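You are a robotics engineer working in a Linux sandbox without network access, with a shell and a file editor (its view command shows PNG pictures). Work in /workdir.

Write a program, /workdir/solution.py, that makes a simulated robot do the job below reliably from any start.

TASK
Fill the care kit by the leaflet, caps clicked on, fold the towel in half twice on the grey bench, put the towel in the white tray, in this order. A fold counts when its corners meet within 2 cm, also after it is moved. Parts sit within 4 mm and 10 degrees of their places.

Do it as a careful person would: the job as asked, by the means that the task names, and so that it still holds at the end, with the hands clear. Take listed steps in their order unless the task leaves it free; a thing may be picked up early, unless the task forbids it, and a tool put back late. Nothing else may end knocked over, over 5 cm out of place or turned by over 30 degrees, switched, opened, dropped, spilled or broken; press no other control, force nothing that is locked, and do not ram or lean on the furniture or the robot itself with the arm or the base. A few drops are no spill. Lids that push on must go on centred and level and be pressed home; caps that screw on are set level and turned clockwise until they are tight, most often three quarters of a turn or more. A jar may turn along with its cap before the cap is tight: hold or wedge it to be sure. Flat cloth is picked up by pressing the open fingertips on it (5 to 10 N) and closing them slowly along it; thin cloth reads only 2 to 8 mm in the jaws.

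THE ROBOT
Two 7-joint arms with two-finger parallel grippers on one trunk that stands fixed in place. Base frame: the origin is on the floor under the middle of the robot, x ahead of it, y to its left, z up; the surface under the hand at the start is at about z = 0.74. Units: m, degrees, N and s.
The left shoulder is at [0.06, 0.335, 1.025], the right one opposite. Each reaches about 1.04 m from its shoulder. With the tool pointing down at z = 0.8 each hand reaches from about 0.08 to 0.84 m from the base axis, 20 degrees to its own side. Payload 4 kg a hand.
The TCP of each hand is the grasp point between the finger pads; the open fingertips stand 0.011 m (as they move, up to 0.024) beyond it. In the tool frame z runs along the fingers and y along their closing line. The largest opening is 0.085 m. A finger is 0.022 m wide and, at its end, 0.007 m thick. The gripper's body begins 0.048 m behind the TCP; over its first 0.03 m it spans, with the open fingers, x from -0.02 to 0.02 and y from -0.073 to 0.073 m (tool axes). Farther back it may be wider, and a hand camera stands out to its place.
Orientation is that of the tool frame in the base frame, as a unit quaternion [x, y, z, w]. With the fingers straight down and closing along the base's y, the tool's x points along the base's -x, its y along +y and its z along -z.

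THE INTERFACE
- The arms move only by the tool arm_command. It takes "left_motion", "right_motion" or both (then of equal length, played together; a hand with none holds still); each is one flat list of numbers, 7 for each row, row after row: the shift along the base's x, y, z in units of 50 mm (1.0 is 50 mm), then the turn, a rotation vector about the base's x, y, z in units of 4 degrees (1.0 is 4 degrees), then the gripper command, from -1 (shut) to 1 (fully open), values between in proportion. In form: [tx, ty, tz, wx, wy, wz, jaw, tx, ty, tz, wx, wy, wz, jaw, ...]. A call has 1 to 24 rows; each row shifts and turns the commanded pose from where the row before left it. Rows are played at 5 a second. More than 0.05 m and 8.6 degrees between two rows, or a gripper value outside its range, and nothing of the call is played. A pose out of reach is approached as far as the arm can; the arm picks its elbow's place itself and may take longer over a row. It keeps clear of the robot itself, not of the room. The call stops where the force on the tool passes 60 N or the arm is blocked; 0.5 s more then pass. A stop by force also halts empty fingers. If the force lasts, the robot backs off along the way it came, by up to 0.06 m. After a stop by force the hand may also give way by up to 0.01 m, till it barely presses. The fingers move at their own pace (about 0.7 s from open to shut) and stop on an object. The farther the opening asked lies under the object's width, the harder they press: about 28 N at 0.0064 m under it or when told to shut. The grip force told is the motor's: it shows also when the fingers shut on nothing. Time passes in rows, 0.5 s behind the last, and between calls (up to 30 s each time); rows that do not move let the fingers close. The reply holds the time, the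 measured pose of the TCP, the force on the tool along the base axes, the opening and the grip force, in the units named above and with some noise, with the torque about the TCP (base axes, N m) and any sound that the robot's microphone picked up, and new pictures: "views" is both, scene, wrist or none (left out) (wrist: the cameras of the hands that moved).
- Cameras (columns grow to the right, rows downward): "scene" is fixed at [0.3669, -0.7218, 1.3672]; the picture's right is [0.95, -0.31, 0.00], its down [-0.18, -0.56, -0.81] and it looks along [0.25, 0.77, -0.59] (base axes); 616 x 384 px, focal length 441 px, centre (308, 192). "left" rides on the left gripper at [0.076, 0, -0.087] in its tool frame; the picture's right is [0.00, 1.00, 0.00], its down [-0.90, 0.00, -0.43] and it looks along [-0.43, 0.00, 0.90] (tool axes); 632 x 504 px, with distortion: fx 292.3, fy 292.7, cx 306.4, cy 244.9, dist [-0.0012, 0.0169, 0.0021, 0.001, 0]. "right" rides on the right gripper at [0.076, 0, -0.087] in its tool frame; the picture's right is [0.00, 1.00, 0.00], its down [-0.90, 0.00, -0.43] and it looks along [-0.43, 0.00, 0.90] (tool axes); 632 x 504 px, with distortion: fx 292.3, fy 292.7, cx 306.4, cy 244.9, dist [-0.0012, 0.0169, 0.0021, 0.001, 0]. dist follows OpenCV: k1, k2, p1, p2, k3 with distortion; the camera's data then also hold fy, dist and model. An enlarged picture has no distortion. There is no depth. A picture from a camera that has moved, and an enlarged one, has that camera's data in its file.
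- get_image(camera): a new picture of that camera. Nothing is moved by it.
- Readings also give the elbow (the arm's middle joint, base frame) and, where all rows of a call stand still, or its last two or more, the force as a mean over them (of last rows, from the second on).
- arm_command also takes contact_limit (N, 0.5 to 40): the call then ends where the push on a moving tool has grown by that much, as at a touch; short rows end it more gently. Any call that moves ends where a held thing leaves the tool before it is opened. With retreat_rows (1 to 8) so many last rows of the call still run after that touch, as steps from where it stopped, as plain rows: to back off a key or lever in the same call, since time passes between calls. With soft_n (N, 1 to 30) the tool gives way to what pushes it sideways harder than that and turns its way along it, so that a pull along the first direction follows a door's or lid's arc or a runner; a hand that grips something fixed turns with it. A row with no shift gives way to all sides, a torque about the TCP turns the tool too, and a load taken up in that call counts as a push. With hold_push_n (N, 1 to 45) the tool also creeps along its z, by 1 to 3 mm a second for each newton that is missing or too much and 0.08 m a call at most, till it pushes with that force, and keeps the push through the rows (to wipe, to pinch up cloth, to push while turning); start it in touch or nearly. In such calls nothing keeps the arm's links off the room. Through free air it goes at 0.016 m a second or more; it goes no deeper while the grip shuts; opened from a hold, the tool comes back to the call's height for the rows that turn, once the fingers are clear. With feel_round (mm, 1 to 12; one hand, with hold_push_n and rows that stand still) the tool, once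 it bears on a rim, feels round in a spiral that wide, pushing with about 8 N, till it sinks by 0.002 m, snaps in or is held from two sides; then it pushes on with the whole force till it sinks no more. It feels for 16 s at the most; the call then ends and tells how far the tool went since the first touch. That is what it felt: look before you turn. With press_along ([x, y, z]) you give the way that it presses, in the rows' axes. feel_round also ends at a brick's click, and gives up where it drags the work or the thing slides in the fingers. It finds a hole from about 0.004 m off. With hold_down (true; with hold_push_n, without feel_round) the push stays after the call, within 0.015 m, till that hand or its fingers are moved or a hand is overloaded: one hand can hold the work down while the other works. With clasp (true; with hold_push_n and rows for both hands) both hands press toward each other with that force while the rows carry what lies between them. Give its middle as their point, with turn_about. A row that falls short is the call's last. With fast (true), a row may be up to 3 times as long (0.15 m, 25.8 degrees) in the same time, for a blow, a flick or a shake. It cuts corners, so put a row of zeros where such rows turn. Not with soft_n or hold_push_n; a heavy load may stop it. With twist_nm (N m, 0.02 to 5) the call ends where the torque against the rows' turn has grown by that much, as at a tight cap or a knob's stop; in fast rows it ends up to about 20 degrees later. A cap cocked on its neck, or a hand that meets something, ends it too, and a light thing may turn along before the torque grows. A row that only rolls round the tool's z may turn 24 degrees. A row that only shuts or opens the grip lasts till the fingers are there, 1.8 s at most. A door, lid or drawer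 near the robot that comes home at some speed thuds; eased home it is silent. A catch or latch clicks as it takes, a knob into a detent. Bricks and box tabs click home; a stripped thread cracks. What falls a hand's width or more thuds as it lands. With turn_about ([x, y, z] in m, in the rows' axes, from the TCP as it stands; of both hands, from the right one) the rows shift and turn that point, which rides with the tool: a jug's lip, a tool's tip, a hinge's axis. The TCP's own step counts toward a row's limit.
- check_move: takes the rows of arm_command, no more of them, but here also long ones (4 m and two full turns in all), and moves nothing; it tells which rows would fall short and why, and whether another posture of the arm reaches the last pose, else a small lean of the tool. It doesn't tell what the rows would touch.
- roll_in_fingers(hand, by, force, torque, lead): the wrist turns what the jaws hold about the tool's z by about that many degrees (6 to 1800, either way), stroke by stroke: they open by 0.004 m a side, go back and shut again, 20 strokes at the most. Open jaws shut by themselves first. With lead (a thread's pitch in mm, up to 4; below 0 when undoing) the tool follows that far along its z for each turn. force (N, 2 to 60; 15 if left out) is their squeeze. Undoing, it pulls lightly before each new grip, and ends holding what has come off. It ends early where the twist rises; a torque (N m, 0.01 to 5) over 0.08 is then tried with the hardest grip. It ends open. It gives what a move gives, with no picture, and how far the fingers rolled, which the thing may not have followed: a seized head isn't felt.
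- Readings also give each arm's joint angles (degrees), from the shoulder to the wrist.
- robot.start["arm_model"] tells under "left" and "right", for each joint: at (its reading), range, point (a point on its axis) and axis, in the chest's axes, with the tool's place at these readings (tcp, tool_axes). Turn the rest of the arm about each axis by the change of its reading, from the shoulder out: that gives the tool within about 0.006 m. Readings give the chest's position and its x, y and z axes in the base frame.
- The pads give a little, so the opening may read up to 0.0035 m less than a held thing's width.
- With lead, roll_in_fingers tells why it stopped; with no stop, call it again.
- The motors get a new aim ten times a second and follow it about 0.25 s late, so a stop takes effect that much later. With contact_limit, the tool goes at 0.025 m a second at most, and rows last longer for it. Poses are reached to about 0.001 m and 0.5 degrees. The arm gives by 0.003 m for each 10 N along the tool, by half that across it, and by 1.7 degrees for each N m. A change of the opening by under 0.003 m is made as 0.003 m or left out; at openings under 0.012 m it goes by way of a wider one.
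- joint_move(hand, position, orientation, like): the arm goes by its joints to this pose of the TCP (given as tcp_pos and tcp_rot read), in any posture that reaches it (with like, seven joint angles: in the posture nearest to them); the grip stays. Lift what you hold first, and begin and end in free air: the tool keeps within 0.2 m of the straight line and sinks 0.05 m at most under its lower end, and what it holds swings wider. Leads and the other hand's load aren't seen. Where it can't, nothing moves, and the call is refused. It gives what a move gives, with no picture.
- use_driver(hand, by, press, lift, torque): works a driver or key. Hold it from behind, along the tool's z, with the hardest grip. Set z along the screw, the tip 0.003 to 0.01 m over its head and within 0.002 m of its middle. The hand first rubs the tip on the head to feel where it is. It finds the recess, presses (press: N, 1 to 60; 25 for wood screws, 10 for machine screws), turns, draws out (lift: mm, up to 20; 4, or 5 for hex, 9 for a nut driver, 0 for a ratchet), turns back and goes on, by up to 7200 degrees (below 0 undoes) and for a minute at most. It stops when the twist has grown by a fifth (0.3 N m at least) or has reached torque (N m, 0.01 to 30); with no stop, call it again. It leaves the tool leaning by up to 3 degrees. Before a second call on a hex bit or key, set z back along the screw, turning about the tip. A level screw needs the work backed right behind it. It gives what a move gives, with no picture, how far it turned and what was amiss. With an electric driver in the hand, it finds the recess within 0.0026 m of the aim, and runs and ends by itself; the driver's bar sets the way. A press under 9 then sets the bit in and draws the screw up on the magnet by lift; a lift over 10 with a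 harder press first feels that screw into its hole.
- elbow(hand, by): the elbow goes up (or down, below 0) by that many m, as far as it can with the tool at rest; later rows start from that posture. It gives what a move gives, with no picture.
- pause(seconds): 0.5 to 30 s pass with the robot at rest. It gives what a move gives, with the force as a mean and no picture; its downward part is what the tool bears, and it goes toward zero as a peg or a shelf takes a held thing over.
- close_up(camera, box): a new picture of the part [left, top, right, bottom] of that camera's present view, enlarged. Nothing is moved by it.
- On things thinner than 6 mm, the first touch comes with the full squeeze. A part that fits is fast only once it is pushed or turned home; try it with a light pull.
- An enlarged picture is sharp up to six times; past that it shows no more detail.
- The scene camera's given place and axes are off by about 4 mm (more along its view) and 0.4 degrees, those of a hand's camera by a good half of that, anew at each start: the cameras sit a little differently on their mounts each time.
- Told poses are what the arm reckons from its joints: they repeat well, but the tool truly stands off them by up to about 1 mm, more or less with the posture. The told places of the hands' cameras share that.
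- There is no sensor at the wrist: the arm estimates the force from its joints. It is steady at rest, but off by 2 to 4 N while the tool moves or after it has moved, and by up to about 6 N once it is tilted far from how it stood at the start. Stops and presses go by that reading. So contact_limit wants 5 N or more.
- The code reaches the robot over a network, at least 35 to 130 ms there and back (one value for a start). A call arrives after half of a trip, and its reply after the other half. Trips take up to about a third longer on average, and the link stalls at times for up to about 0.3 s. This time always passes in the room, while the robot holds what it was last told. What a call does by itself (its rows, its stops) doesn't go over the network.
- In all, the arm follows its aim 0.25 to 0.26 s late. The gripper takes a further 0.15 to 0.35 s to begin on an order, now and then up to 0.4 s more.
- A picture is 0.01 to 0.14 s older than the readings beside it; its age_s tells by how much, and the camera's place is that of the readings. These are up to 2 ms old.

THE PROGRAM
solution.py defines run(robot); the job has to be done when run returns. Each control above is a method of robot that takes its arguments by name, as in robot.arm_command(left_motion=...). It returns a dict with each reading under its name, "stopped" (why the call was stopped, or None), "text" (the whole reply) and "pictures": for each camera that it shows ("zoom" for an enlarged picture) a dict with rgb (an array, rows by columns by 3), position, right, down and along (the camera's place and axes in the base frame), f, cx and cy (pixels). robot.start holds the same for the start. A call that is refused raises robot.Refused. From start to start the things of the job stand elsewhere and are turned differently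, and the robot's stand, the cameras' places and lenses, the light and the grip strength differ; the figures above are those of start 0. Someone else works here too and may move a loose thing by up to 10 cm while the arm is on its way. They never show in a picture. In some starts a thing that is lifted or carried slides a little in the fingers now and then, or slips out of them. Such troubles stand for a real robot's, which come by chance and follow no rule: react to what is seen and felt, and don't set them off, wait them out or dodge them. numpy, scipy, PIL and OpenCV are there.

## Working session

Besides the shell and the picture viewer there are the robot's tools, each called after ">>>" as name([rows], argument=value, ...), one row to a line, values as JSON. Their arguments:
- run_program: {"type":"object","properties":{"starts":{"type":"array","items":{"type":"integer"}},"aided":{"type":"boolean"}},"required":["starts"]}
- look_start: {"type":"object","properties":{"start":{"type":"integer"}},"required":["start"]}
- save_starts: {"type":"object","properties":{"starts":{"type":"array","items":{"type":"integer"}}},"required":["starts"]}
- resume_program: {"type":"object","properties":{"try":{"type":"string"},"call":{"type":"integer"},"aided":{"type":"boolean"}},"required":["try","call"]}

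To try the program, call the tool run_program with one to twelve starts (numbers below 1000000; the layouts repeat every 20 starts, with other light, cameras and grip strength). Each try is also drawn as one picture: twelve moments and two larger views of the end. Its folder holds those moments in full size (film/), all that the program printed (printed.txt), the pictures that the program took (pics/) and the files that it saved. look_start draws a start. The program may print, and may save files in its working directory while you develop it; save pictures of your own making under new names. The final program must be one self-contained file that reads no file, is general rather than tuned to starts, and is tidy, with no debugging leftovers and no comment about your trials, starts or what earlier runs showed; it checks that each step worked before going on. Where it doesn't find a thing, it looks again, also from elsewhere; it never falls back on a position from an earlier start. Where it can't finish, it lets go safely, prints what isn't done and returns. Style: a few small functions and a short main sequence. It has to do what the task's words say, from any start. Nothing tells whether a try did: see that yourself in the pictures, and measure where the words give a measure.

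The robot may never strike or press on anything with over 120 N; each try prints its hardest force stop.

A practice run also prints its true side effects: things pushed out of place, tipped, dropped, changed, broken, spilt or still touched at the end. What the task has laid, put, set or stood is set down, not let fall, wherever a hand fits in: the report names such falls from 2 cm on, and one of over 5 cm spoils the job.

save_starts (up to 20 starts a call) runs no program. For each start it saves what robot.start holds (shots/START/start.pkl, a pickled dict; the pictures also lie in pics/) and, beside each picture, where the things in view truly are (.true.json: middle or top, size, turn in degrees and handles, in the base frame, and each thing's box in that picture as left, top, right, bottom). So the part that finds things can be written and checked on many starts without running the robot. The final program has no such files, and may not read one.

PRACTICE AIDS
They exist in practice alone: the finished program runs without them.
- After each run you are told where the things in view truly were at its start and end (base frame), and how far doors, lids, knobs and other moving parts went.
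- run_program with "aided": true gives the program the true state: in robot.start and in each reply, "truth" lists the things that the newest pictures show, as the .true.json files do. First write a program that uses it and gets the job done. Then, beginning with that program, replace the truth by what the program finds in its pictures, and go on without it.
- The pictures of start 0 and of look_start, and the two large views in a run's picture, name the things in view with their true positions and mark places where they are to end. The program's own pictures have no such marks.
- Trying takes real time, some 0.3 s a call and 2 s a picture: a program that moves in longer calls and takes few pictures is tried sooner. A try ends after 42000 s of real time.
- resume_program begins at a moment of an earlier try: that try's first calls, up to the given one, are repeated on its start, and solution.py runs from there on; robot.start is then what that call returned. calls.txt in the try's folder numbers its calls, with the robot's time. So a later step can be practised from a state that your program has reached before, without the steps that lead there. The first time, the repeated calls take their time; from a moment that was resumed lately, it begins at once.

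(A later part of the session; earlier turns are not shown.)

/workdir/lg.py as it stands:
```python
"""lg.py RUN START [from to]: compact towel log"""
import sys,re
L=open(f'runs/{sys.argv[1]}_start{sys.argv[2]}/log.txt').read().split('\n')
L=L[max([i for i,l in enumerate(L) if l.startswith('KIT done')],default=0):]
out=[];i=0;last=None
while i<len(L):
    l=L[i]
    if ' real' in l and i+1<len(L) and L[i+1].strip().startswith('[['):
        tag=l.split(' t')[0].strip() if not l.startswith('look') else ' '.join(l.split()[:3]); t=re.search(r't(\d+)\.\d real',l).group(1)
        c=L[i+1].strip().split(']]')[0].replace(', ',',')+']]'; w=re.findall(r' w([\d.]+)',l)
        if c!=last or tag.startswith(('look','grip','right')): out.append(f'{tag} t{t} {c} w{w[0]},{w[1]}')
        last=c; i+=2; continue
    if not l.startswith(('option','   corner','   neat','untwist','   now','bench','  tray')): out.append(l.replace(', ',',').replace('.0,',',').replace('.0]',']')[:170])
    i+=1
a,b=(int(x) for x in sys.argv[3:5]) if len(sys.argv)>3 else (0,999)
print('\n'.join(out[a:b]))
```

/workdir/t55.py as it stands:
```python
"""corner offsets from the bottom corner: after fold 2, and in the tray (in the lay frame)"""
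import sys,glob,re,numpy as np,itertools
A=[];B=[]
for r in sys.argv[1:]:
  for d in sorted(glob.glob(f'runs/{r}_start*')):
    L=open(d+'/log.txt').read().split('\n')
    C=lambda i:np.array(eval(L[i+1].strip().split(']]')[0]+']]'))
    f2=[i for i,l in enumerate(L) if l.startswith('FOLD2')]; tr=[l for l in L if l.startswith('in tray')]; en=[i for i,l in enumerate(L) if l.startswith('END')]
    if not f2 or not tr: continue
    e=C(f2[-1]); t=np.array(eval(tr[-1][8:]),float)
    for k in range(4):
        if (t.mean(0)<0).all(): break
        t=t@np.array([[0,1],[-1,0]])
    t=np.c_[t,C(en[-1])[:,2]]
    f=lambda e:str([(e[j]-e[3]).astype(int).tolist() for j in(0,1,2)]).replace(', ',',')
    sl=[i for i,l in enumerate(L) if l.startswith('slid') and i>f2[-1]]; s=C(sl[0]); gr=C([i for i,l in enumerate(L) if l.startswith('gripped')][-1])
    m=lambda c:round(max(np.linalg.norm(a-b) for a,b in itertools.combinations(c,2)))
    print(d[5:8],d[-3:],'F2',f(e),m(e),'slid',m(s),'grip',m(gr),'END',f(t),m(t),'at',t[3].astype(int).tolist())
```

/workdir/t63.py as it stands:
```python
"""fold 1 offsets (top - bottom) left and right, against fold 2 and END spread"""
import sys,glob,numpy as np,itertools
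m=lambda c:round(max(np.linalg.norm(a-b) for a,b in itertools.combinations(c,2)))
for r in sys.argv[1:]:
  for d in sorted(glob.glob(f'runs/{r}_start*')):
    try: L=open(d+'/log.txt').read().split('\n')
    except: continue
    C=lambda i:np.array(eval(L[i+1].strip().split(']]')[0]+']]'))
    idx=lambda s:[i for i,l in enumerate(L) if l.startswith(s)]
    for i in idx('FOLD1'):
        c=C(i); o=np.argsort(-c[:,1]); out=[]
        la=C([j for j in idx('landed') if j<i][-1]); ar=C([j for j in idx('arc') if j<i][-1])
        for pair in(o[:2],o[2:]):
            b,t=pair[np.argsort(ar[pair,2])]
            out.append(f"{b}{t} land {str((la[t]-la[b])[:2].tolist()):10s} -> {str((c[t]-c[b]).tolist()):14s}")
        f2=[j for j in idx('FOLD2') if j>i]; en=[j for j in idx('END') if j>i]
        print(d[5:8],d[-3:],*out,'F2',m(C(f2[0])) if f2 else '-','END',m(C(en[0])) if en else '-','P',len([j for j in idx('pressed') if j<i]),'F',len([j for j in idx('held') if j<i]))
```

>>> run_program(starts=[403,423,443,463,483,503,420,426,432,433,437,429], aided=true)

```text
start 403: the program ran to its end; ended at 378 s after 159 calls; force stops 0; side effects: none; picture: runs/084_start403/film.png
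truly, at the start (base frame, m): white tray middle [0.532, -0.418, 0.751], turned -14.0 degrees; lens mist bottle middle [0.591, -0.428, 0.781], turned -14.0 degrees; black dust blower middle [0.48, -0.403, 0.79], turned -14.0 degrees; anti-fog dropper middle [0.46, -0.46, 0.774], turned -14.0 degrees; seal grease pot middle [0.518, -0.474, 0.761], turned -14.0 degrees; purple lens brush middle [0.577, -0.488, 0.773], turned -14.0 degrees; yellow swab tube middle [0.54, -0.416, 0.775], turned -14.0 degrees; blue mist cap middle [0.441, -0.513, 0.756], turned -14.0 degrees; green dropper cap middle [0.571, -0.545, 0.754], turned -14.0 degrees; orange grease lid middle [0.487, -0.524, 0.749], turned -14.0 degrees; purple brush cap middle [0.532, -0.535, 0.757], turned -14.0 degrees; towel middle [0.608, 0.063, 0.767], its own corners [[0.701, 0.018, 0.741], [0.673, 0.116, 0.741], [0.528, 0.081, 0.741], [0.565, -0.004, 0.741]], 29% lying open; grey bench top [0.748, -0.336, 0.74], turned 90.0 degrees; white tray top [0.519, -0.471, 0.744], turned -14.0 degrees
truly, at the end (base frame, m): white tray middle [0.532, -0.418, 0.751], turned -14.0 degrees; lens mist bottle middle [0.591, -0.428, 0.781], turned -14.0 degrees; black dust blower middle [0.48, -0.403, 0.79], turned -14.0 degrees; anti-fog dropper middle [0.46, -0.46, 0.774], turned -14.0 degrees; seal grease pot middle [0.518, -0.474, 0.761], turned -14.0 degrees; purple lens brush middle [0.577, -0.488, 0.773], turned -14.0 degrees; yellow swab tube middle [0.54, -0.416, 0.775], turned -14.0 degrees; blue mist cap middle [0.441, -0.513, 0.756], turned -14.0 degrees; green dropper cap middle [0.571, -0.545, 0.754], turned -14.0 degrees; orange grease lid middle [0.487, -0.524, 0.749], turned -14.0 degrees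; purple brush cap middle [0.532, -0.535, 0.757], turned -14.0 degrees; towel middle [0.58, 0.032, 0.745], its own corners [[0.504, 0.107, 0.744], [0.564, 0.042, 0.743], [0.518, 0.103, 0.745], [0.508, 0.102, 0.741]], 26% lying open; grey bench top [0.748, -0.336, 0.74], turned 90.0 degrees; white tray top [0.519, -0.471, 0.744], turned -14.0 degrees; care kit leaflet middle [0.872, -0.231, 0.873], turned -77.0 degrees

start 423: the program ran to its end; ended at 377 s after 161 calls; force stops 0; side effects: none; picture: runs/084_start423/film.png
truly, at the start (base frame, m): white tray middle [0.532, -0.418, 0.751], turned -14.0 degrees; lens mist bottle middle [0.591, -0.428, 0.781], turned -14.0 degrees; black dust blower middle [0.48, -0.403, 0.79], turned -14.0 degrees; anti-fog dropper middle [0.46, -0.46, 0.774], turned -14.0 degrees; seal grease pot middle [0.518, -0.474, 0.761], turned -14.0 degrees; purple lens brush middle [0.577, -0.488, 0.773], turned -14.0 degrees; yellow swab tube middle [0.54, -0.416, 0.775], turned -14.0 degrees; blue mist cap middle [0.441, -0.513, 0.756], turned -14.0 degrees; green dropper cap middle [0.571, -0.545, 0.754], turned -14.0 degrees; orange grease lid middle [0.487, -0.524, 0.749], turned -14.0 degrees; purple brush cap middle [0.532, -0.535, 0.757], turned -14.0 degrees; towel middle [0.608, 0.063, 0.767], its own corners [[0.701, 0.018, 0.741], [0.673, 0.116, 0.741], [0.528, 0.081, 0.741], [0.565, -0.004, 0.741]], 29% lying open; grey bench top [0.748, -0.336, 0.74], turned 90.0 degrees; white tray top [0.519, -0.471, 0.744], turned -14.0 degrees
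truly, at the end (base frame, m): white tray middle [0.532, -0.418, 0.751], turned -14.0 degrees; lens mist bottle middle [0.591, -0.428, 0.781], turned -14.0 degrees; black dust blower middle [0.48, -0.403, 0.79], turned -14.0 degrees; anti-fog dropper middle [0.46, -0.46, 0.774], turned -14.0 degrees; seal grease pot middle [0.518, -0.474, 0.761], turned -14.0 degrees; purple lens brush middle [0.577, -0.488, 0.773], turned -14.0 degrees; yellow swab tube middle [0.54, -0.416, 0.775], turned -14.0 degrees; blue mist cap middle [0.441, -0.513, 0.756], turned -14.0 degrees; green dropper cap middle [0.571, -0.545, 0.754], turned -14.0 degrees; orange grease lid middle [0.487, -0.524, 0.749], turned -14.0 degrees; purple brush cap middle [0.532, -0.535, 0.757], turned -14.0 degrees; towel middle [0.58, 0.033, 0.745], its own corners [[0.508, 0.101, 0.742], [0.509, 0.102, 0.747], [0.517, 0.106, 0.746], [0.506, 0.098, 0.741]], 26% lying open; grey bench top [0.748, -0.336, 0.74], turned 90.0 degrees; white tray top [0.519, -0.471, 0.744], turned -14.0 degrees; care kit leaflet middle [0.872, -0.231, 0.873], turned -77.0 degrees

start 443: the program ran to its end; ended at 373 s after 161 calls; force stops 0; side effects: none; picture: runs/084_start443/film.png
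truly, at the start (base frame, m): white tray middle [0.532, -0.418, 0.751], turned -14.0 degrees; lens mist bottle middle [0.591, -0.428, 0.781], turned -14.0 degrees; black dust blower middle [0.48, -0.403, 0.79], turned -14.0 degrees; anti-fog dropper middle [0.46, -0.46, 0.774], turned -14.0 degrees; seal grease pot middle [0.518, -0.474, 0.761], turned -14.0 degrees; purple lens brush middle [0.577, -0.488, 0.773], turned -14.0 degrees; yellow swab tube middle [0.54, -0.416, 0.775], turned -14.0 degrees; blue mist cap middle [0.441, -0.513, 0.756], turned -14.0 degrees; green dropper cap middle [0.571, -0.545, 0.754], turned -14.0 degrees; orange grease lid middle [0.487, -0.524, 0.749], turned -14.0 degrees; purple brush cap middle [0.532, -0.535, 0.757], turned -14.0 degrees; towel middle [0.608, 0.063, 0.767], its own corners [[0.701, 0.018, 0.741], [0.673, 0.116, 0.741], [0.528, 0.081, 0.741], [0.565, -0.004, 0.741]], 29% lying open; grey bench top [0.748, -0.336, 0.74], turned 90.0 degrees; white tray top [0.519, -0.471, 0.744], turned -14.0 degrees
truly, at the end (base frame, m): white tray middle [0.532, -0.418, 0.751], turned -14.0 degrees; lens mist bottle middle [0.591, -0.428, 0.781], turned -14.0 degrees; black dust blower middle [0.48, -0.403, 0.79], turned -14.0 degrees; anti-fog dropper middle [0.46, -0.46, 0.774], turned -14.0 degrees; seal grease pot middle [0.518, -0.474, 0.761], turned -14.0 degrees; purple lens brush middle [0.577, -0.488, 0.773], turned -14.0 degrees; yellow swab tube middle [0.54, -0.416, 0.775], turned -14.0 degrees; blue mist cap middle [0.441, -0.513, 0.756], turned -14.0 degrees; orange grease lid middle [0.487, -0.524, 0.749], turned -14.0 degrees; purple brush cap middle [0.532, -0.535, 0.757], turned -14.0 degrees;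 towel middle [0.58, 0.037, 0.745], its own corners [[0.503, 0.114, 0.747], [0.524, 0.094, 0.744], [0.524, 0.114, 0.745], [0.509, 0.107, 0.741]], 27% lying open; grey bench top [0.748, -0.336, 0.74], turned 90.0 degrees; care kit leaflet middle [0.872, -0.231, 0.873], turned -77.0 degrees

start 463: the program ran to its end; ended at 289 s after 123 calls; force stops 0; side effects: none; picture: runs/084_start463/film.png
truly, at the start (base frame, m): white tray middle [0.532, -0.418, 0.751], turned -14.0 degrees; lens mist bottle middle [0.591, -0.428, 0.781], turned -14.0 degrees; black dust blower middle [0.48, -0.403, 0.79], turned -14.0 degrees; anti-fog dropper middle [0.46, -0.46, 0.774], turned -14.0 degrees; seal grease pot middle [0.518, -0.474, 0.761], turned -14.0 degrees; purple lens brush middle [0.577, -0.489, 0.773], turned -14.0 degrees; yellow swab tube middle [0.54, -0.416, 0.775], turned -14.0 degrees; blue mist cap middle [0.441, -0.513, 0.756], turned -14.0 degrees; green dropper cap middle [0.571, -0.545, 0.754], turned -14.0 degrees; orange grease lid middle [0.487, -0.524, 0.749], turned -14.0 degrees; purple brush cap middle [0.532, -0.535, 0.757], turned -14.0 degrees; towel middle [0.608, 0.062, 0.767], its own corners [[0.701, 0.018, 0.741], [0.673, 0.116, 0.741], [0.528, 0.081, 0.741], [0.565, -0.004, 0.741]], 29% lying open; grey bench top [0.748, -0.336, 0.74], turned 90.0 degrees; white tray top [0.519, -0.471, 0.744], turned -14.0 degrees
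truly, at the end (base frame, m): white tray middle [0.532, -0.418, 0.751], turned -14.0 degrees; lens mist bottle middle [0.591, -0.428, 0.781], turned -14.0 degrees; black dust blower middle [0.48, -0.403, 0.79], turned -14.0 degrees; anti-fog dropper middle [0.46, -0.46, 0.774], turned -14.0 degrees; seal grease pot middle [0.518, -0.474, 0.761], turned -14.0 degrees; purple lens brush middle [0.577, -0.489, 0.773], turned -14.0 degrees; yellow swab tube middle [0.54, -0.416, 0.775], turned -14.0 degrees; blue mist cap middle [0.441, -0.513, 0.756], turned -14.0 degrees; green dropper cap middle [0.571, -0.545, 0.754], turned -14.0 degrees; orange grease lid middle [0.487, -0.524, 0.749], turned -14.0 degrees; purple brush cap middle [0.532, -0.535, 0.757], turned -14.0 degrees; towel middle [0.512, 0.148, 0.743], its own corners [[0.395, -0.007, 0.742], [0.415, 0.238, 0.762], [0.663, 0.278, 0.741], [0.605, -0.009, 0.744]], 85% lying open; grey bench top [0.748, -0.336, 0.74], turned 90.0 degrees; white tray top [0.519, -0.471, 0.744], turned -14.0 degrees; care kit leaflet middle [0.871, -0.231, 0.873], turned -77.0 degrees

start 483: the program ran to its end; ended at 378 s after 161 calls; force stops 0; side effects: none; picture: runs/084_start483/film.png
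truly, at the start (base frame, m): white tray middle [0.532, -0.418, 0.751], turned -14.0 degrees; lens mist bottle middle [0.591, -0.428, 0.781], turned -14.0 degrees; black dust blower middle [0.48, -0.403, 0.79], turned -14.0 degrees; anti-fog dropper middle [0.46, -0.46, 0.774], turned -14.0 degrees; seal grease pot middle [0.518, -0.474, 0.761], turned -14.0 degrees; purple lens brush middle [0.577, -0.488, 0.773], turned -14.0 degrees; yellow swab tube middle [0.54, -0.416, 0.775], turned -14.0 degrees; blue mist cap middle [0.441, -0.513, 0.756], turned -14.0 degrees; green dropper cap middle [0.571, -0.545, 0.754], turned -14.0 degrees; orange grease lid middle [0.487, -0.524, 0.749], turned -14.0 degrees; purple brush cap middle [0.532, -0.535, 0.757], turned -14.0 degrees; towel middle [0.608, 0.063, 0.767], its own corners [[0.701, 0.018, 0.741], [0.673, 0.116, 0.741], [0.528, 0.081, 0.741], [0.565, -0.004, 0.741]], 29% lying open; white tray top [0.519, -0.471, 0.744], turned -14.0 degrees
truly, at the end (base frame, m): white tray middle [0.532, -0.418, 0.751], turned -14.0 degrees; black dust blower middle [0.48, -0.403, 0.79], turned -14.0 degrees; anti-fog dropper middle [0.46, -0.46, 0.774], turned -14.0 degrees; towel middle [0.58, 0.034, 0.745], its own corners [[0.519, 0.113, 0.745], [0.532, 0.108, 0.745], [0.536, 0.122, 0.76], [0.52, 0.109, 0.741]], 27% lying open; care kit leaflet middle [0.872, -0.231, 0.873], turned -77.0 degrees

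start 503: the program ran to its end; ended at 404 s after 173 calls; force stops 0; side effects: none; picture: runs/084_start503/film.png
truly, at the start (base frame, m): white tray middle [0.532, -0.418, 0.751], turned -14.0 degrees; lens mist bottle middle [0.591, -0.428, 0.781], turned -14.0 degrees; black dust blower middle [0.48, -0.403, 0.79], turned -14.0 degrees; anti-fog dropper middle [0.46, -0.46, 0.774], turned -14.0 degrees; seal grease pot middle [0.518, -0.474, 0.761], turned -14.0 degrees; purple lens brush middle [0.577, -0.488, 0.773], turned -14.0 degrees; yellow swab tube middle [0.54, -0.416, 0.775], turned -14.0 degrees; blue mist cap middle [0.441, -0.513, 0.756], turned -14.0 degrees; green dropper cap middle [0.571, -0.545, 0.754], turned -14.0 degrees; orange grease lid middle [0.487, -0.524, 0.749], turned -14.0 degrees; purple brush cap middle [0.532, -0.535, 0.757], turned -14.0 degrees; towel middle [0.608, 0.063, 0.767], its own corners [[0.701, 0.018, 0.741], [0.673, 0.116, 0.741], [0.528, 0.081, 0.741], [0.565, -0.004, 0.741]], 29% lying open; grey bench top [0.748, -0.336, 0.74], turned 90.0 degrees; white tray top [0.519, -0.471, 0.744], turned -14.0 degrees
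truly, at the end (base frame, m): white tray middle [0.532, -0.418, 0.751], turned -14.0 degrees; lens mist bottle middle [0.591, -0.428, 0.781], turned -14.0 degrees; black dust blower middle [0.48, -0.403, 0.79], turned -14.0 degrees; anti-fog dropper middle [0.46, -0.46, 0.774], turned -14.0 degrees; seal grease pot middle [0.518, -0.474, 0.761], turned -14.0 degrees; purple lens brush middle [0.577, -0.488, 0.773], turned -14.0 degrees; yellow swab tube middle [0.54, -0.416, 0.775], turned -14.0 degrees; blue mist cap middle [0.441, -0.513, 0.756], turned -14.0 degrees; green dropper cap middle [0.571, -0.545, 0.754], turned -14.0 degrees; orange grease lid middle [0.487, -0.524, 0.749], turned -14.0 degrees; purple brush cap middle [0.532, -0.535, 0.757], turned -14.0 degrees; towel middle [0.586, 0.036, 0.747], its own corners [[0.508, 0.096, 0.743], [0.559, 0.065, 0.743], [0.518, 0.11, 0.741], [0.522, 0.105, 0.741]], 28% lying open; grey bench top [0.748, -0.336, 0.74], turned 90.0 degrees; white tray top [0.519, -0.471, 0.744], turned -14.0 degrees; care kit leaflet middle [0.872, -0.231, 0.873], turned -77.0 degrees

start 420: the program ran to its end; ended at 388 s after 161 calls; force stops 0; side effects: none; picture: runs/084_start420/film.png
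truly, at the start (base frame, m): white tray middle [0.571, -0.221, 0.751], turned 165.0 degrees; lens mist bottle middle [0.512, -0.21, 0.781], turned 165.0 degrees; black dust blower middle [0.622, -0.237, 0.79], turned 165.0 degrees; anti-fog dropper middle [0.643, -0.18, 0.774], turned 165.0 degrees; seal grease pot middle [0.585, -0.165, 0.761], turned 165.0 degrees; purple lens brush middle [0.527, -0.15, 0.773], turned 165.0 degrees; yellow swab tube middle [0.563, -0.223, 0.775], turned 165.0 degrees; blue mist cap middle [0.664, -0.128, 0.756], turned 165.0 degrees; green dropper cap middle [0.534, -0.094, 0.754], turned 165.0 degrees; orange grease lid middle [0.618, -0.116, 0.749], turned 165.0 degrees; purple brush cap middle [0.573, -0.104, 0.757], turned 165.0 degrees; towel middle [0.605, 0.154, 0.766], its own corners [[0.695, 0.095, 0.742], [0.683, 0.203, 0.741], [0.529, 0.182, 0.741], [0.552, 0.093, 0.741]], 29% lying open; grey bench top [0.748, -0.236, 0.74], turned 90.0 degrees; white tray top [0.585, -0.168, 0.744], turned 165.0 degrees; care kit leaflet middle [0.873, -0.117, 0.873], turned -89.0 degrees
truly, at the end (base frame, m): white tray middle [0.571, -0.221, 0.751], turned 165.0 degrees; lens mist bottle middle [0.512, -0.21, 0.781], turned 165.0 degrees; black dust blower middle [0.622, -0.237, 0.79], turned 165.0 degrees; anti-fog dropper middle [0.643, -0.18, 0.774], turned 165.0 degrees; seal grease pot middle [0.585, -0.165, 0.761], turned 165.0 degrees; purple lens brush middle [0.527, -0.15, 0.773], turned 165.0 degrees; yellow swab tube middle [0.563, -0.223, 0.775], turned 165.0 degrees; blue mist cap middle [0.664, -0.128, 0.756], turned 165.0 degrees; green dropper cap middle [0.534, -0.094, 0.754], turned 165.0 degrees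; orange grease lid middle [0.618, -0.116, 0.749], turned 165.0 degrees; purple brush cap middle [0.573, -0.104, 0.757], turned 165.0 degrees; towel middle [0.59, 0.135, 0.748], its own corners [[0.516, 0.205, 0.743], [0.514, 0.196, 0.754], [0.523, 0.201, 0.75], [0.514, 0.2, 0.741]], 27% lying open; grey bench top [0.748, -0.236, 0.74], turned 90.0 degrees; white tray top [0.585, -0.168, 0.744], turned 165.0 degrees; care kit leaflet middle [0.873, -0.117, 0.873], turned -89.0 degrees

start 426: the program ran to its end; ended at 305 s after 135 calls; force stops 0; side effects: none; picture: runs/084_start426/film.png
truly, at the start (base frame, m): white tray middle [0.565, -0.218, 0.751], turned -14.0 degrees; lens mist bottle middle [0.624, -0.229, 0.781], turned -14.0 degrees; black dust blower middle [0.513, -0.203, 0.79], turned -14.0 degrees; anti-fog dropper middle [0.493, -0.259, 0.774], turned -14.0 degrees; seal grease pot middle [0.551, -0.274, 0.761], turned -14.0 degrees; purple lens brush middle [0.609, -0.289, 0.773], turned -14.0 degrees; yellow swab tube middle [0.573, -0.216, 0.775], turned -14.0 degrees; blue mist cap middle [0.473, -0.312, 0.756], turned -14.0 degrees; green dropper cap middle [0.603, -0.345, 0.754], turned -14.0 degrees; orange grease lid middle [0.518, -0.324, 0.749], turned -14.0 degrees; purple brush cap middle [0.564, -0.335, 0.757], turned -14.0 degrees; towel middle [0.511, 0.222, 0.769], its own corners [[0.609, 0.171, 0.744], [0.583, 0.27, 0.741], [0.433, 0.236, 0.742], [0.469, 0.169, 0.741]], 29% lying open; grey bench top [0.748, -0.186, 0.74], turned 90.0 degrees; white tray top [0.551, -0.271, 0.744], turned -14.0 degrees
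truly, at the end (base frame, m): white tray middle [0.565, -0.218, 0.751], turned -14.0 degrees; lens mist bottle middle [0.624, -0.229, 0.781], turned -14.0 degrees; black dust blower middle [0.513, -0.203, 0.79], turned -14.0 degrees; anti-fog dropper middle [0.493, -0.259, 0.774], turned -14.0 degrees; seal grease pot middle [0.551, -0.274, 0.761], turned -14.0 degrees; purple lens brush middle [0.609, -0.289, 0.773], turned -14.0 degrees; yellow swab tube middle [0.573, -0.216, 0.775], turned -14.0 degrees; blue mist cap middle [0.473, -0.312, 0.756], turned -14.0 degrees; green dropper cap middle [0.603, -0.345, 0.754], turned -14.0 degrees; orange grease lid middle [0.518, -0.324, 0.749], turned -14.0 degrees; purple brush cap middle [0.564, -0.335, 0.757], turned -14.0 degrees; towel middle [0.488, 0.241, 0.744], its own corners [[0.681, 0.21, 0.741], [0.516, 0.346, 0.741], [0.366, 0.325, 0.741], [0.452, 0.046, 0.741]], 74% lying open; grey bench top [0.748, -0.186, 0.74], turned 90.0 degrees; white tray top [0.551, -0.271, 0.744], turned -14.0 degrees

start 432: the program ran to its end; ended at 371 s after 162 calls; force stops 0; side effects: none; picture: runs/084_start432/film.png
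truly, at the start (base frame, m): white tray middle [0.419, -0.351, 0.751], turned -99.0 degrees; lens mist bottle middle [0.413, -0.411, 0.781], turned -99.0 degrees; black dust blower middle [0.43, -0.298, 0.79], turned -99.0 degrees; anti-fog dropper middle [0.371, -0.283, 0.774], turned -99.0 degrees; seal grease pot middle [0.362, -0.342, 0.761], turned -99.0 degrees; purple lens brush middle [0.352, -0.401, 0.773], turned -99.0 degrees; yellow swab tube middle [0.422, -0.359, 0.775], turned -99.0 degrees; blue mist cap middle [0.317, -0.268, 0.756], turned -99.0 degrees; green dropper cap middle [0.296, -0.4, 0.754], turned -99.0 degrees; orange grease lid middle [0.309, -0.314, 0.749], turned -99.0 degrees; purple brush cap middle [0.302, -0.361, 0.757], turned -99.0 degrees; towel middle [0.463, 0.112, 0.769], its own corners [[0.533, 0.032, 0.743], [0.544, 0.136, 0.741], [0.391, 0.149, 0.742], [0.4, 0.061, 0.741]], 28% lying open; grey bench top [0.598, -0.336, 0.74], turned 90.0 degrees; white tray top [0.365, -0.342, 0.744], turned -99.0 degrees; teal t-shirt middle [0.607, -0.856, 0.772], its own corners (two of the hem, then the upper outer ends) [[0.593, -0.771, 0.742], [0.611, -0.848, 0.741], [0.509, -0.904, 0.741], [0.681, -0.799, 0.741]], the middle of its top edge [0.579, -0.946, 0.742], 21% lying open; care kit leaflet middle [0.721, -0.206, 0.873], turned -85.0 degrees
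truly, at the end (base frame, m): white tray middle [0.419, -0.351, 0.751], turned -99.0 degrees; lens mist bottle middle [0.413, -0.411, 0.781], turned -99.0 degrees; black dust blower middle [0.43, -0.298, 0.79], turned -99.0 degrees; anti-fog dropper middle [0.371, -0.283, 0.774], turned -99.0 degrees; seal grease pot middle [0.362, -0.342, 0.761], turned -99.0 degrees; purple lens brush middle [0.352, -0.401, 0.773], turned -99.0 degrees; yellow swab tube middle [0.422, -0.359, 0.775], turned -99.0 degrees; blue mist cap middle [0.317, -0.268, 0.756], turned -99.0 degrees; green dropper cap middle [0.296, -0.4, 0.754], turned -99.0 degrees; orange grease lid middle [0.309, -0.314, 0.749], turned -99.0 degrees; purple brush cap middle [0.302, -0.361, 0.757], turned -99.0 degrees; towel middle [0.432, 0.018, 0.746], its own corners [[0.369, -0.057, 0.743], [0.362, -0.054, 0.749], [0.359, -0.049, 0.748], [0.367, -0.057, 0.741]], 27% lying open; grey bench top [0.598, -0.336, 0.74], turned 90.0 degrees; white tray top [0.365, -0.342, 0.744], turned -99.0 degrees; care kit leaflet middle [0.721, -0.206, 0.873], turned -85.0 degrees

start 433: the program ran to its end; ended at 361 s after 161 calls; force stops 0; side effects: none; picture: runs/084_start433/film.png
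truly, at the start (base frame, m): white tray middle [0.503, -0.4, 0.751], turned -90.0 degrees; lens mist bottle middle [0.507, -0.46, 0.781], turned -90.0 degrees; black dust blower middle [0.505, -0.346, 0.79], turned -90.0 degrees; anti-fog dropper middle [0.445, -0.34, 0.774], turned -90.0 degrees; seal grease pot middle [0.445, -0.4, 0.761], turned -90.0 degrees; purple lens brush middle [0.445, -0.46, 0.773], turned -90.0 degrees; yellow swab tube middle [0.507, -0.407, 0.775], turned -90.0 degrees; blue mist cap middle [0.389, -0.334, 0.756], turned -90.0 degrees; green dropper cap middle [0.389, -0.468, 0.754], turned -90.0 degrees; orange grease lid middle [0.389, -0.381, 0.749], turned -90.0 degrees; purple brush cap middle [0.389, -0.428, 0.757], turned -90.0 degrees; towel middle [0.531, 0.025, 0.768], its own corners [[0.625, -0.022, 0.744], [0.596, 0.074, 0.741], [0.448, 0.036, 0.741], [0.487, -0.046, 0.741]], 29% lying open; grey bench top [0.698, -0.336, 0.74], turned 90.0 degrees; white tray top [0.448, -0.4, 0.744], turned -90.0 degrees
truly, at the end (base frame, m): white tray middle [0.503, -0.4, 0.751], turned -90.0 degrees; lens mist bottle middle [0.507, -0.46, 0.781], turned -90.0 degrees; black dust blower middle [0.505, -0.346, 0.79], turned -90.0 degrees; anti-fog dropper middle [0.445, -0.34, 0.774], turned -90.0 degrees; seal grease pot middle [0.445, -0.4, 0.761], turned -90.0 degrees; purple lens brush middle [0.445, -0.46, 0.773], turned -90.0 degrees; yellow swab tube middle [0.507, -0.407, 0.775], turned -90.0 degrees; blue mist cap middle [0.389, -0.334, 0.756], turned -90.0 degrees; green dropper cap middle [0.389, -0.468, 0.754], turned -90.0 degrees; orange grease lid middle [0.389, -0.381, 0.749], turned -90.0 degrees; purple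 brush cap middle [0.389, -0.428, 0.757], turned -90.0 degrees; towel middle [0.532, 0.034, 0.745], its own corners [[0.457, 0.109, 0.747], [0.457, 0.096, 0.752], [0.464, 0.095, 0.749], [0.458, 0.103, 0.741]], 27% lying open; white tray top [0.448, -0.4, 0.744], turned -90.0 degrees; care kit leaflet middle [0.825, -0.217, 0.873], turned -85.0 degrees

start 437: the program ran to its end; ended at 366 s after 161 calls; force stops 0; side effects: none; picture: runs/084_start437/film.png
truly, at the start (base frame, m): white tray middle [0.55, -0.323, 0.751], turned 31.0 degrees; lens mist bottle middle [0.599, -0.288, 0.781], turned 31.0 degrees; black dust blower middle [0.503, -0.349, 0.79], turned 31.0 degrees; anti-fog dropper middle [0.529, -0.404, 0.774], turned 31.0 degrees; seal grease pot middle [0.58, -0.372, 0.761], turned 31.0 degrees; purple lens brush middle [0.632, -0.341, 0.773], turned 31.0 degrees; yellow swab tube middle [0.554, -0.316, 0.775], turned 31.0 degrees; blue mist cap middle [0.553, -0.454, 0.756], turned 31.0 degrees; green dropper cap middle [0.667, -0.385, 0.754], turned 31.0 degrees; orange grease lid middle [0.593, -0.43, 0.749], turned 31.0 degrees; purple brush cap middle [0.633, -0.406, 0.757], turned 31.0 degrees; towel middle [0.6, 0.142, 0.771], its own corners [[0.697, 0.094, 0.744], [0.667, 0.192, 0.741], [0.521, 0.15, 0.742], [0.561, 0.069, 0.741]], 28% lying open; grey bench top [0.748, -0.236, 0.74], turned 90.0 degrees; white tray top [0.579, -0.37, 0.744], turned 31.0 degrees
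truly, at the end (base frame, m): white tray middle [0.55, -0.323, 0.751], turned 31.0 degrees; lens mist bottle middle [0.599, -0.288, 0.781], turned 31.0 degrees; black dust blower middle [0.503, -0.349, 0.79], turned 31.0 degrees; anti-fog dropper middle [0.529, -0.404, 0.774], turned 31.0 degrees; seal grease pot middle [0.58, -0.372, 0.761], turned 31.0 degrees; purple lens brush middle [0.632, -0.341, 0.773], turned 31.0 degrees; yellow swab tube middle [0.554, -0.316, 0.775], turned 31.0 degrees; blue mist cap middle [0.553, -0.454, 0.756], turned 31.0 degrees; green dropper cap middle [0.667, -0.385, 0.754], turned 31.0 degrees; orange grease lid middle [0.593, -0.43, 0.749], turned 31.0 degrees; purple brush cap middle [0.633, -0.406, 0.757], turned 31.0 degrees; towel middle [0.584, 0.134, 0.744], its own corners [[0.512, 0.206, 0.743], [0.514, 0.208, 0.75], [0.516, 0.202, 0.747], [0.514, 0.201, 0.741]], 27% lying open; care kit leaflet middle [0.872, -0.126, 0.873], turned -99.0 degrees

start 429: the program ran to its end; ended at 353 s after 158 calls; force stops 0; side effects: none; picture: runs/084_start429/film.png
truly, at the start (base frame, m): white tray middle [0.533, -0.183, 0.751], turned -176.0 degrees; lens mist bottle middle [0.473, -0.191, 0.781], turned -176.0 degrees; black dust blower middle [0.587, -0.181, 0.79], turned -176.0 degrees; anti-fog dropper middle [0.589, -0.121, 0.774], turned -176.0 degrees; seal grease pot middle [0.529, -0.125, 0.761], turned -176.0 degrees; purple lens brush middle [0.47, -0.129, 0.773], turned -176.0 degrees; yellow swab tube middle [0.526, -0.187, 0.775], turned -176.0 degrees; blue mist cap middle [0.592, -0.065, 0.756], turned -176.0 degrees; green dropper cap middle [0.458, -0.073, 0.754],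 turned -176.0 degrees; orange grease lid middle [0.545, -0.068, 0.749], turned -176.0 degrees; purple brush cap middle [0.498, -0.071, 0.757], turned -176.0 degrees; towel middle [0.571, 0.153, 0.77], its own corners [[0.656, 0.087, 0.745], [0.645, 0.192, 0.741], [0.492, 0.176, 0.742], [0.519, 0.091, 0.741]], 28% lying open; grey bench top [0.748, -0.236, 0.74], turned 90.0 degrees; white tray top [0.53, -0.128, 0.744], turned -176.0 degrees; care kit leaflet middle [0.868, -0.1, 0.873], turned -90.0 degrees
truly, at the end (base frame, m): white tray middle [0.533, -0.183, 0.751], turned -176.0 degrees; lens mist bottle middle [0.473, -0.191, 0.781], turned -176.0 degrees; black dust blower middle [0.587, -0.181, 0.79], turned -176.0 degrees; anti-fog dropper middle [0.589, -0.121, 0.774], turned -176.0 degrees; seal grease pot middle [0.529, -0.125, 0.761], turned -176.0 degrees; purple lens brush middle [0.47, -0.129, 0.773], turned -176.0 degrees; yellow swab tube middle [0.526, -0.187, 0.775], turned -176.0 degrees; blue mist cap middle [0.592, -0.065, 0.756], turned -176.0 degrees; green dropper cap middle [0.458, -0.073, 0.754], turned -176.0 degrees; orange grease lid middle [0.545, -0.068, 0.749], turned -176.0 degrees; purple brush cap middle [0.498, -0.071, 0.757], turned -176.0 degrees; towel middle [0.583, 0.135, 0.746], its own corners [[0.511, 0.209, 0.744], [0.517, 0.208, 0.749], [0.521, 0.21, 0.749], [0.511, 0.204, 0.741]], 27% lying open; grey bench top [0.748, -0.236, 0.74], turned 90.0 degrees; white tray top [0.53, -0.128, 0.744], turned -176.0 degrees; care kit leaflet middle [0.868, -0.1, 0.873], turned -90.0 degrees
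```

```bash
cd /workdir; cp final_081.py solution.py; python3 t66.py 084 2>&1 | cut -c1-170; python3 t67.py 084 | cut -c1-170; python3 t63.py 084 | cut -c1-170;  python3 t55.py 084 | cut -c1-170; for s in 463 426; do echo == $s; grep -E "SPOILT|Beginning|Not done|^look|^held|^pressed|^FOLD|neat" runs/084_start$s/log.txt | cut -c1-60; done
```

```text
 0 084 420 w7.2,6.8 pinch-c1 -3,8     lifted c1 2,-12,-2     | 12 c0 23,39,-13    | 47 P1F2 F1 4,3,0 F2 4,-8,2  [[-16,0,-26]]w2.1
 3 084 403 w3.2,3.2 pinch-c1 8,11     lifted c1 20,-5,-16    | 26 c0 -3,-9,1      | 10 P1F2 F1 48,-37,17 F2 54,42,-1  [[5,20,5]]w1.6
 3 084 423 w2.7,3.5 pinch-c1 8,9      lifted c1 19,-3,-17    | 26 c0 0,3,-4       |  5 P1F2 F1 10,0,5 F2 10,-3,-5  [[-13,2,-17]]w2.0
 3 084 443 w2.8,8.1 pinch-c1 11,11    lifted c1 18,-5,-18    | 26 c0 -3,0,14      | 14 P1F2 F1 10,-2,1 F2 19,9,-1  [[-22,-8,-13]]w1.5
 3 084 463 w2.8,2.3 pinch-c1 8,6      lifted c1 1,-5,-5      |  7 c0 11,36,-6     | 38 P1F1  
 3 084 483 w2.7,8.4 pinch-c1 9,11     lifted c1 19,-5,-17    | 26 c0 2,5,10       | 11 P1F2 F1 9,-2,5 F2 15,3,-10  [[-12,2,-17]]w1.9
 3 084 503 w2.3,7.6 pinch-c1 7,9      lifted c1 19,-3,-18    | 26 c0 2,6,9        | 11 P1F2 F1 43,-52,11 F2 44,46,2  [[7,21,25]]w1.9
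 6 084 426 w3.2,2.3 pinch-c1 -10,26   lifted c1 7,-34,-7     | 35 c0 -1,30,-6     | 31 P1F0  
 9 084 429 w3.1,8.2 pinch-c1 -6,21    lifted c1 13,-32,-2    | 35 c0 2,0,11       | 11 P1F2 F1 1,-1,2 F2 3,-4,0  [[-24,-5,-18]]w1.7
12 084 432 w3.6,4.8 pinch-c1 2,23     lifted c1 9,-14,-1     | 17 c0 7,-11,-11    | 17 P1F2 F1 2,-3,2 F2 3,0,-3  [[-27,-1,-19]]w2.0
13 084 433 w2.8,3.2 pinch-c1 3,22     lifted c1 5,-28,-5     | 29 c0 0,2,9        |  9 P1F2 F1 5,-4,2 F2 2,-2,0  [[-21,-9,-18]]w1.6
17 084 437 w3.6,2.4 pinch-c1 -4,25    lifted c1 11,-29,-2    | 31 c0 41,23,20     | 51 P1F2 F1 2,-4,1 F2 -4,4,1  [[-19,-12,-10]]w1.5
 0 084 tip a 99 q0.70 n1 c1-tip 0,6,1      slid -26,10,-15   under -21,4,8      grip -17,20,17    [[-16,0,-26]]w2.1  seen 0.016 1 F1 4,3,0
 3 084 tip a 96 q0.49 n1 c1-tip 6,5,1      slid -21,17,-3    under -16,12,16    grip -12,12,16    [[-12,2,-17]]w1.9  seen 0.016 1 F1 9,-2,5
 3 084 tip a 96 q0.54 n1 c1-tip -2,0,1     slid -25,18,-8    under -21,13,13    grip -23,11,5     [[-22,-8,-13]]w1.5 seen 0.021 1 F1 10,-2,1
 3 084 tip a 97 q0.39 n1 c1-tip 7,11,5     slid -21,16,6     under -16,3,25     grip 6,-26,23     [[7,21,25]]w1.9    seen 0.016 2 F1 43,-52,11
 3 084 tip a 97 q0.44 n1 c1-tip 0,2,7      slid -22,17,8     under -16,1,29     grip 4,-14,27     [[5,20,5]]w1.6     seen 0.018 1 F1 48,-37,17
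 3 084 tip a102 q0.44 n1 c1-tip 4,3,5      slid -22,17,-4    under -13,-2,27    grip -14,12,16    [[-13,2,-17]]w2.0  seen 0.017 1 F1 10,0,5
 9 084 tip a 79 q0.59 n1 c1-tip 3,-2,1     slid -27,16,-3    under -23,16,8     grip -24,16,10    [[-24,-5,-18]]w1.7 seen 0.014 1 F1 1,-1,2
12 084 tip a 84 q0.60 n1 c1-tip 5,-2,1     slid -25,7,-12    under -22,11,6     grip -25,14,14    [[-27,-1,-19]]w2.0 seen 0.011 1 F1 2,-3,2
13 084 tip a 79 q0.36 n1 c1-tip -1,1,1     slid -27,16,-9    under -19,13,11    grip -21,17,6     [[-21,-9,-18]]w1.6 seen 0.02 1 F1 5,-4,2
17 084 tip a 81 q0.46 n1 c1-tip 2,3,1      slid -24,10,-11   under -16,10,4     grip -20,10,1     [[-19,-12,-10]]w1.5 seen 0.016 1 F1 2,-4,1
084 403 21 land [33, -27]  -> [48, -37, 17]  30 land [15, 11]   -> [6, 10, 22]    F2 78 END 88 P 1 F 2
084 420 21 land [13, 2]    -> [4, 3, 0]      30 land [17, 16]   -> [-4, 6, 2]     F2 16 END 14 P 1 F 2
084 423 21 land [17, -5]   -> [10, 0, 5]     30 land [3, 8]     -> [-6, 5, 1]     F2 13 END 14 P 1 F 2
084 429 21 land [4, -6]    -> [1, -1, 2]     30 land [11, 12]   -> [1, 3, 8]      F2 9 END 14 P 1 F 2
084 432 21 land [4, -6]    -> [2, -3, 2]     30 land [13, 9]    -> [7, 1, 2]      F2 14 END 14 P 1 F 2
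084 433 21 land [8, -6]    -> [5, -4, 2]     30 land [9, 16]    -> [0, 2, 8]      F2 15 END 16 P 1 F 2
084 437 21 land [-1, -3]   -> [2, -4, 1]     30 land [19, 8]    -> [9, -2, 1]     F2 13 END 11 P 1 F 2
084 443 21 land [11, -1]   -> [10, -2, 1]    30 land [12, 10]   -> [6, -1, 4]     F2 32 END 29 P 1 F 2
084 483 21 land [17, -4]   -> [9, -2, 5]     30 land [19, 13]   -> [5, 5, 7]      F2 20 END 28 P 1 F 2
084 503 21 land [42, -55]  -> [43, -52, 11]  30 land [15, 13]   -> [16, -6, 9]    F2 64 END 61 P 1 F 2
084 403 F2 [[-7,-4,2],[55,44,2],[1,2,3]] 78 slid 79 grip 81 END [[-5,-4,3],[60,56,2],[-1,10,4]] 88 at [-78, -80, 1]
084 420 F2 [[-5,3,2],[2,-9,10],[-2,-1,8]] 16 slid 16 grip 17 END [[-5,2,2],[4,0,13],[-1,9,9]] 14 at [-77, -75, 1]
084 423 F2 [[-6,3,0],[3,-2,6],[-7,1,11]] 13 slid 13 grip 21 END [[-3,2,1],[-4,3,6],[-8,11,5]] 14 at [-74, -82, 1]
084 429 F2 [[-2,1,4],[2,-4,8],[-1,0,8]] 9 slid 9 grip 18 END [[-5,0,3],[-4,6,8],[-6,10,8]] 14 at [-79, -78, 1]
084 432 F2 [[1,-2,1],[-1,-4,10],[-4,-4,13]] 14 slid 9 grip 19 END [[2,0,2],[-5,3,8],[-8,8,7]] 14 at [-72, -80, 1]
084 433 F2 [[-4,-1,4],[8,-5,12],[6,-3,12]] 15 slid 11 grip 17 END [[-6,-1,6],[7,-1,11],[8,6,8]] 16 at [-78, -81, 1]
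084 437 F2 [[0,-7,1],[-3,-4,11],[1,-8,10]] 13 slid 12 grip 19 END [[-5,-2,2],[-7,0,9],[-1,2,6]] 11 at [-76, -73, 1]
084 443 F2 [[-3,-6,4],[24,12,3],[5,3,4]] 32 slid 32 grip 30 END [[-7,-6,6],[13,15,3],[-7,15,4]] 29 at [-83, -80, 1]
084 483 F2 [[-2,-2,2],[17,-3,7],[2,-6,17]] 20 slid 15 grip 26 END [[-4,-1,4],[1,12,4],[-13,16,19]] 28 at [-85, -70, 1]
084 503 F2 [[6,-14,0],[42,34,2],[-2,-12,0]] 64 slid 64 grip 63 END [[9,-14,2],[40,37,2],[-5,-4,0]] 61 at [-81, -67, 1]
== 463
look area 0.0228 t24.1 real22 stop=None |l [0.556, 0.054, 1.
pressed    t33.0 real37 stop=None |l [0.681, 0.122, 0.765] F
look area 0.0708 t62.6 real159 stop=None |l [0.532, 0.056, 1
held       t119.8 real337 stop=None |l [0.43, 0.328, 0.799] 
look area 0.0848 t148.6 real409 stop=None |l [0.534, 0.057, 
Beginning anew: the left hand did not get the towel's edge
look area 0.0719 t289.0 real788 stop=None |l [0.472, 0.117, 
Not done: fold the towel twice, put the towel in the tray (d
== 426
look area 0.0226 t22.8 real20 stop=None |l [0.47, 0.271, 1.0
pressed    t31.7 real34 stop=None |l [0.574, 0.294, 0.764] F
look area 0.0638 t60.4 real151 stop=None |l [0.531, 0.209, 1
Beginning anew: the left hand did not get the towel's edge
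look area 0.0615 t170.8 real496 stop=None |l [0.469, 0.269, 
Beginning anew: the left hand did not get the towel's edge
look area 0.0629 t304.7 real945 stop=None |l [0.468, 0.268, 
Not done: fold the towel twice, put the towel in the tray (d
```

```bash
cd /workdir && python3 lg.py 084 426 | cut -c1-190; grep -h "look area" runs/0{70,82,83,84}_start{326,386,406,426}/log.txt 2>/dev/null | cut -c1-30 | head -30
```

```text
KIT done 0.0
look area 0.0226 t22 [[609,171,4],[583,270,1],[433,236,2],[469,169,1]] w85.2,85.2
[([424,144],93,0.83),([606,144],122,0.06),([641,177],80,0.69),([594,276],124,0.0),([589,307],57,0.01),([476,297],80,0.06),([462,285],121,0.0),([397,217],106,0.47)]
pressed t31 [[626,180,1],[584,268,1],[433,236,2],[469,168,1]] w43.9,44.5
shut t34 [[584,199,1],[566,254,1],[433,236,2],[469,167,1]] w3.2,2.3
lifted t39 [[425,199,296],[435,257,293],[462,307,45],[474,134,115]] w3.2,2.3
span 0.171
drawn t51 [[622,189,46],[637,316,45],[385,367,2],[443,85,1]] w3.2,2.3
look area 0.0638 t60 [[645,205,2],[637,314,1],[388,372,2],[444,87,1]] w83.2,85.2
[([446,88],82,0.55),([647,128],124,0.05),([670,190],116,0.13),([662,347],93,0.85),([389,373],90,0.99)]
flank t75 [[626,113,1],[620,267,1],[380,329,3],[505,79,49]] w2.0,70.5
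   flank [23,21,-38] 1.5
   tip err [-10,13,-19]
rightgrip t84 [[626,113,1],[620,266,1],[379,326,3],[499,71,52]] w2.0,1.6
    right off [[-22,7,-52]] w 1.6
find t92 [[634,110,1],[620,266,1],[379,336,2],[439,72,54]] w85.2,1.6
slid t101 [[638,186,1],[610,386,1],[447,459,1],[401,182,57]] w85.2,1.6
find t102 [[649,181,1],[600,385,1],[444,449,1],[401,182,56]] w85.2,1.6
   edge 0.031 overhang -0.007 -0.007
slid t109 [[643,210,1],[571,407,1],[417,467,1],[401,196,56]] w85.2,1.6
   edge 0.003 overhang 0.011 0.011
under t119 [[643,210,1],[571,407,1],[416,453,13],[401,196,56]] w78.8,1.6
half t122 [[643,210,1],[571,407,1],[416,437,16],[401,196,56]] w29.6,1.6
stroked t124 [[643,210,1],[571,408,1],[417,450,13],[401,196,56]] w12.3,1.6
gripped t127 [[643,212,1],[570,409,1],[417,454,10],[401,196,56]] w2.9,1.6
slid t141 [[638,217,1],[568,415,1],[415,473,-2],[402,224,56]] w85.2,1.6
   edge 0.001 overhang 0.026 0.026
under t151 [[638,217,1],[568,415,1],[415,474,8],[402,224,56]] w79.2,1.6
gripped t156 [[637,218,1],[568,415,1],[416,476,7],[402,224,56]] w4.0,1.6
off t168 [[689,199,1],[541,348,1],[382,339,1],[456,59,1]] w78.0,18.5
Beginning anew: the left hand did not get the towel's edge
look area 0.0615 t170 [[689,199,1],[541,348,1],[382,339,1],[456,59,1]] w85.2,85.2
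[([455,61],83,0.58),([690,201],81,0.79),([558,385],118,0.1),([373,346],77,0.62)]
flank t187 [[623,71,1],[552,275,1],[388,310,1],[516,62,51]] w3.2,69.9
   flank [20,15,-24] 0.0
   tip err [-10,2,-7]
rightgrip t196 [[623,71,1],[552,275,1],[388,310,1],[509,55,54]] w3.2,1.6
    right off [[-24,8,-35]] w 1.6
find t205 [[630,73,1],[552,275,1],[388,309,1],[447,52,41]] w84.8,1.6
slid t213 [[645,237,1],[560,431,1],[403,473,-7],[399,194,41]] w84.8,1.6
   edge 0.0 overhang 0.026 0.026
under t223 [[646,237,1],[559,430,1],[405,469,2],[399,194,41]] w78.8,1.6
gripped t228 [[647,238,1],[559,430,1],[407,467,5],[399,194,41]] w2.9,1.6
slid t243 [[649,237,1],[559,424,1],[400,464,1],[399,209,41]] w84.4,1.6
   edge -0.001 overhang 0.017 0.017
under t253 [[649,237,1],[559,424,1],[402,444,16],[399,209,41]] w78.4,1.6
half t255 [[649,237,1],[558,424,1],[403,443,16],[399,209,41]] w30.0,1.6
stroked t258 [[649,237,1],[559,424,1],[405,461,8],[399,209,41]] w12.7,1.6
gripped t260 [[649,237,1],[559,424,1],[405,461,8],[399,209,41]] w3.2,1.6
slid t275 [[645,239,1],[558,431,1],[401,474,-7],[398,236,42]] w84.4,1.6
find t276 [[645,239,1],[558,431,1],[401,474,-7],[399,236,42]] w84.4,1.6
   edge 0.0 overhang 0.027 0.027
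under t285 [[645,239,1],[558,431,1],[403,477,6],[399,236,42]] w78.4,1.6
gripped t289 [[645,239,1],[558,431,1],[407,477,2],[399,236,42]] w3.2,1.6
off t302 [[681,210,1],[516,346,1],[366,325,1],[452,46,1]] w78.0,18.5
Beginning anew: the left hand did not get the towel's edge
look area 0.0629 t304 [[681,210,1],[516,346,1],[366,325,1],[452,46,1]] w84.8,84.8
Not done: fold the towel twice,put the towel in the tray (dev time limit).

look area 0.0224 t258.4 real44
look area 0.0702 t295.5 real63
look area 0.0563 t420.6 real11
look area 0.0839 t459.9 real13
look area 0.0835 t541.8 real15
look area 0.0227 t21.1 real22 
look area 0.0617 t61.6 real233
look area 0.0800 t148.1 real63
look area 0.0225 t20.9 real17 
look area 0.0642 t58.8 real153
look area 0.0694 t96.2 real276
look area 0.0765 t130.8 real36
look area 0.0852 t217.3 real58
look area 0.0633 t325.4 real87
look area 0.0226 t22.8 real20 
look area 0.0638 t60.4 real151
look area 0.0615 t170.8 real49
look area 0.0629 t304.7 real94
```

```bash
cd /workdir && cat pv2.py; ls runs/084_start426/*.pkl runs/084_start463/*.pkl | xargs -n1 basename | tr '\n' ' '
```

```text
"""plan views of stored pictures: RUN/name ... (towel found by warmth)"""
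import sys,numpy as np,cv2,dev,sol
from sol import *
tiles=[]; cols=int(sys.argv[1]); half=float(sys.argv[2])
for a in sys.argv[3:]:
    a,xy=a.split('@'); r,n=a.split('/'); p=dev.loadpic(f'runs/{r}/pics/{n}.png'); c=np.array(eval(xy))
    plan=Plan(c,half,half/240,BENCH_Z+0.003)
    im=plan.draw(p,p['rgb'].astype(np.float32))
    im=np.clip(im,0,255).astype(np.uint8)[::-1,::-1,::-1].copy()
    N=im.shape[0]; s=half/240
    for g in np.arange(np.ceil((c[0]-half)*50),(c[0]+half)*50)/50:
        v=int(N/2-(g-c[0])/s); cv2.line(im,(0,v),(6,v),(0,0,0),1); cv2.putText(im,f'{g*1000:.0f}',(8,v+4),0,0.35,(0,0,0),1)
        for h in np.arange(np.ceil((c[1]-half)*50),(c[1]+half)*50)/50:
            u=int(N/2-(h-c[1])/s); cv2.circle(im,(u,v),1,(255,0,0),-1)
    for h in np.arange(np.ceil((c[1]-half)*50),(c[1]+half)*50)/50:
        u=int(N/2-(h-c[1])/s); cv2.putText(im,f'{h*1000:.0f}',(u-10,N-4),0,0.33,(0,0,0),1)
    cv2.putText(im,r[-3:]+' '+n,(60,12),0,0.45,(255,0,0),1); tiles.append(im)
while len(tiles)%cols: tiles.append(tiles[0]*0)
cv2.imwrite('viz/a.png',np.vstack([np.hstack(tiles[i:i+cols]) for i in range(0,len(tiles),cols)]))
snap_00_look.pkl snap_01_look.pkl snap_02_find.pkl snap_03_find.pkl snap_04_find.pkl snap_05_find.pkl snap_06_find.pkl snap_07_look.pkl snap_08_find.pkl snap_09_find.pkl snap_10_find.pkl snap_11_find.pkl snap_12_find.pkl snap_00_look.pkl snap_01_look.pkl snap_02_find.pkl snap_03_find.pkl snap_04_find.pkl snap_05_look.pkl snap_06_find.pkl snap_07_find.pkl snap_08_find.pkl snap_09_find.pkl snap_10_find.pkl 
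```

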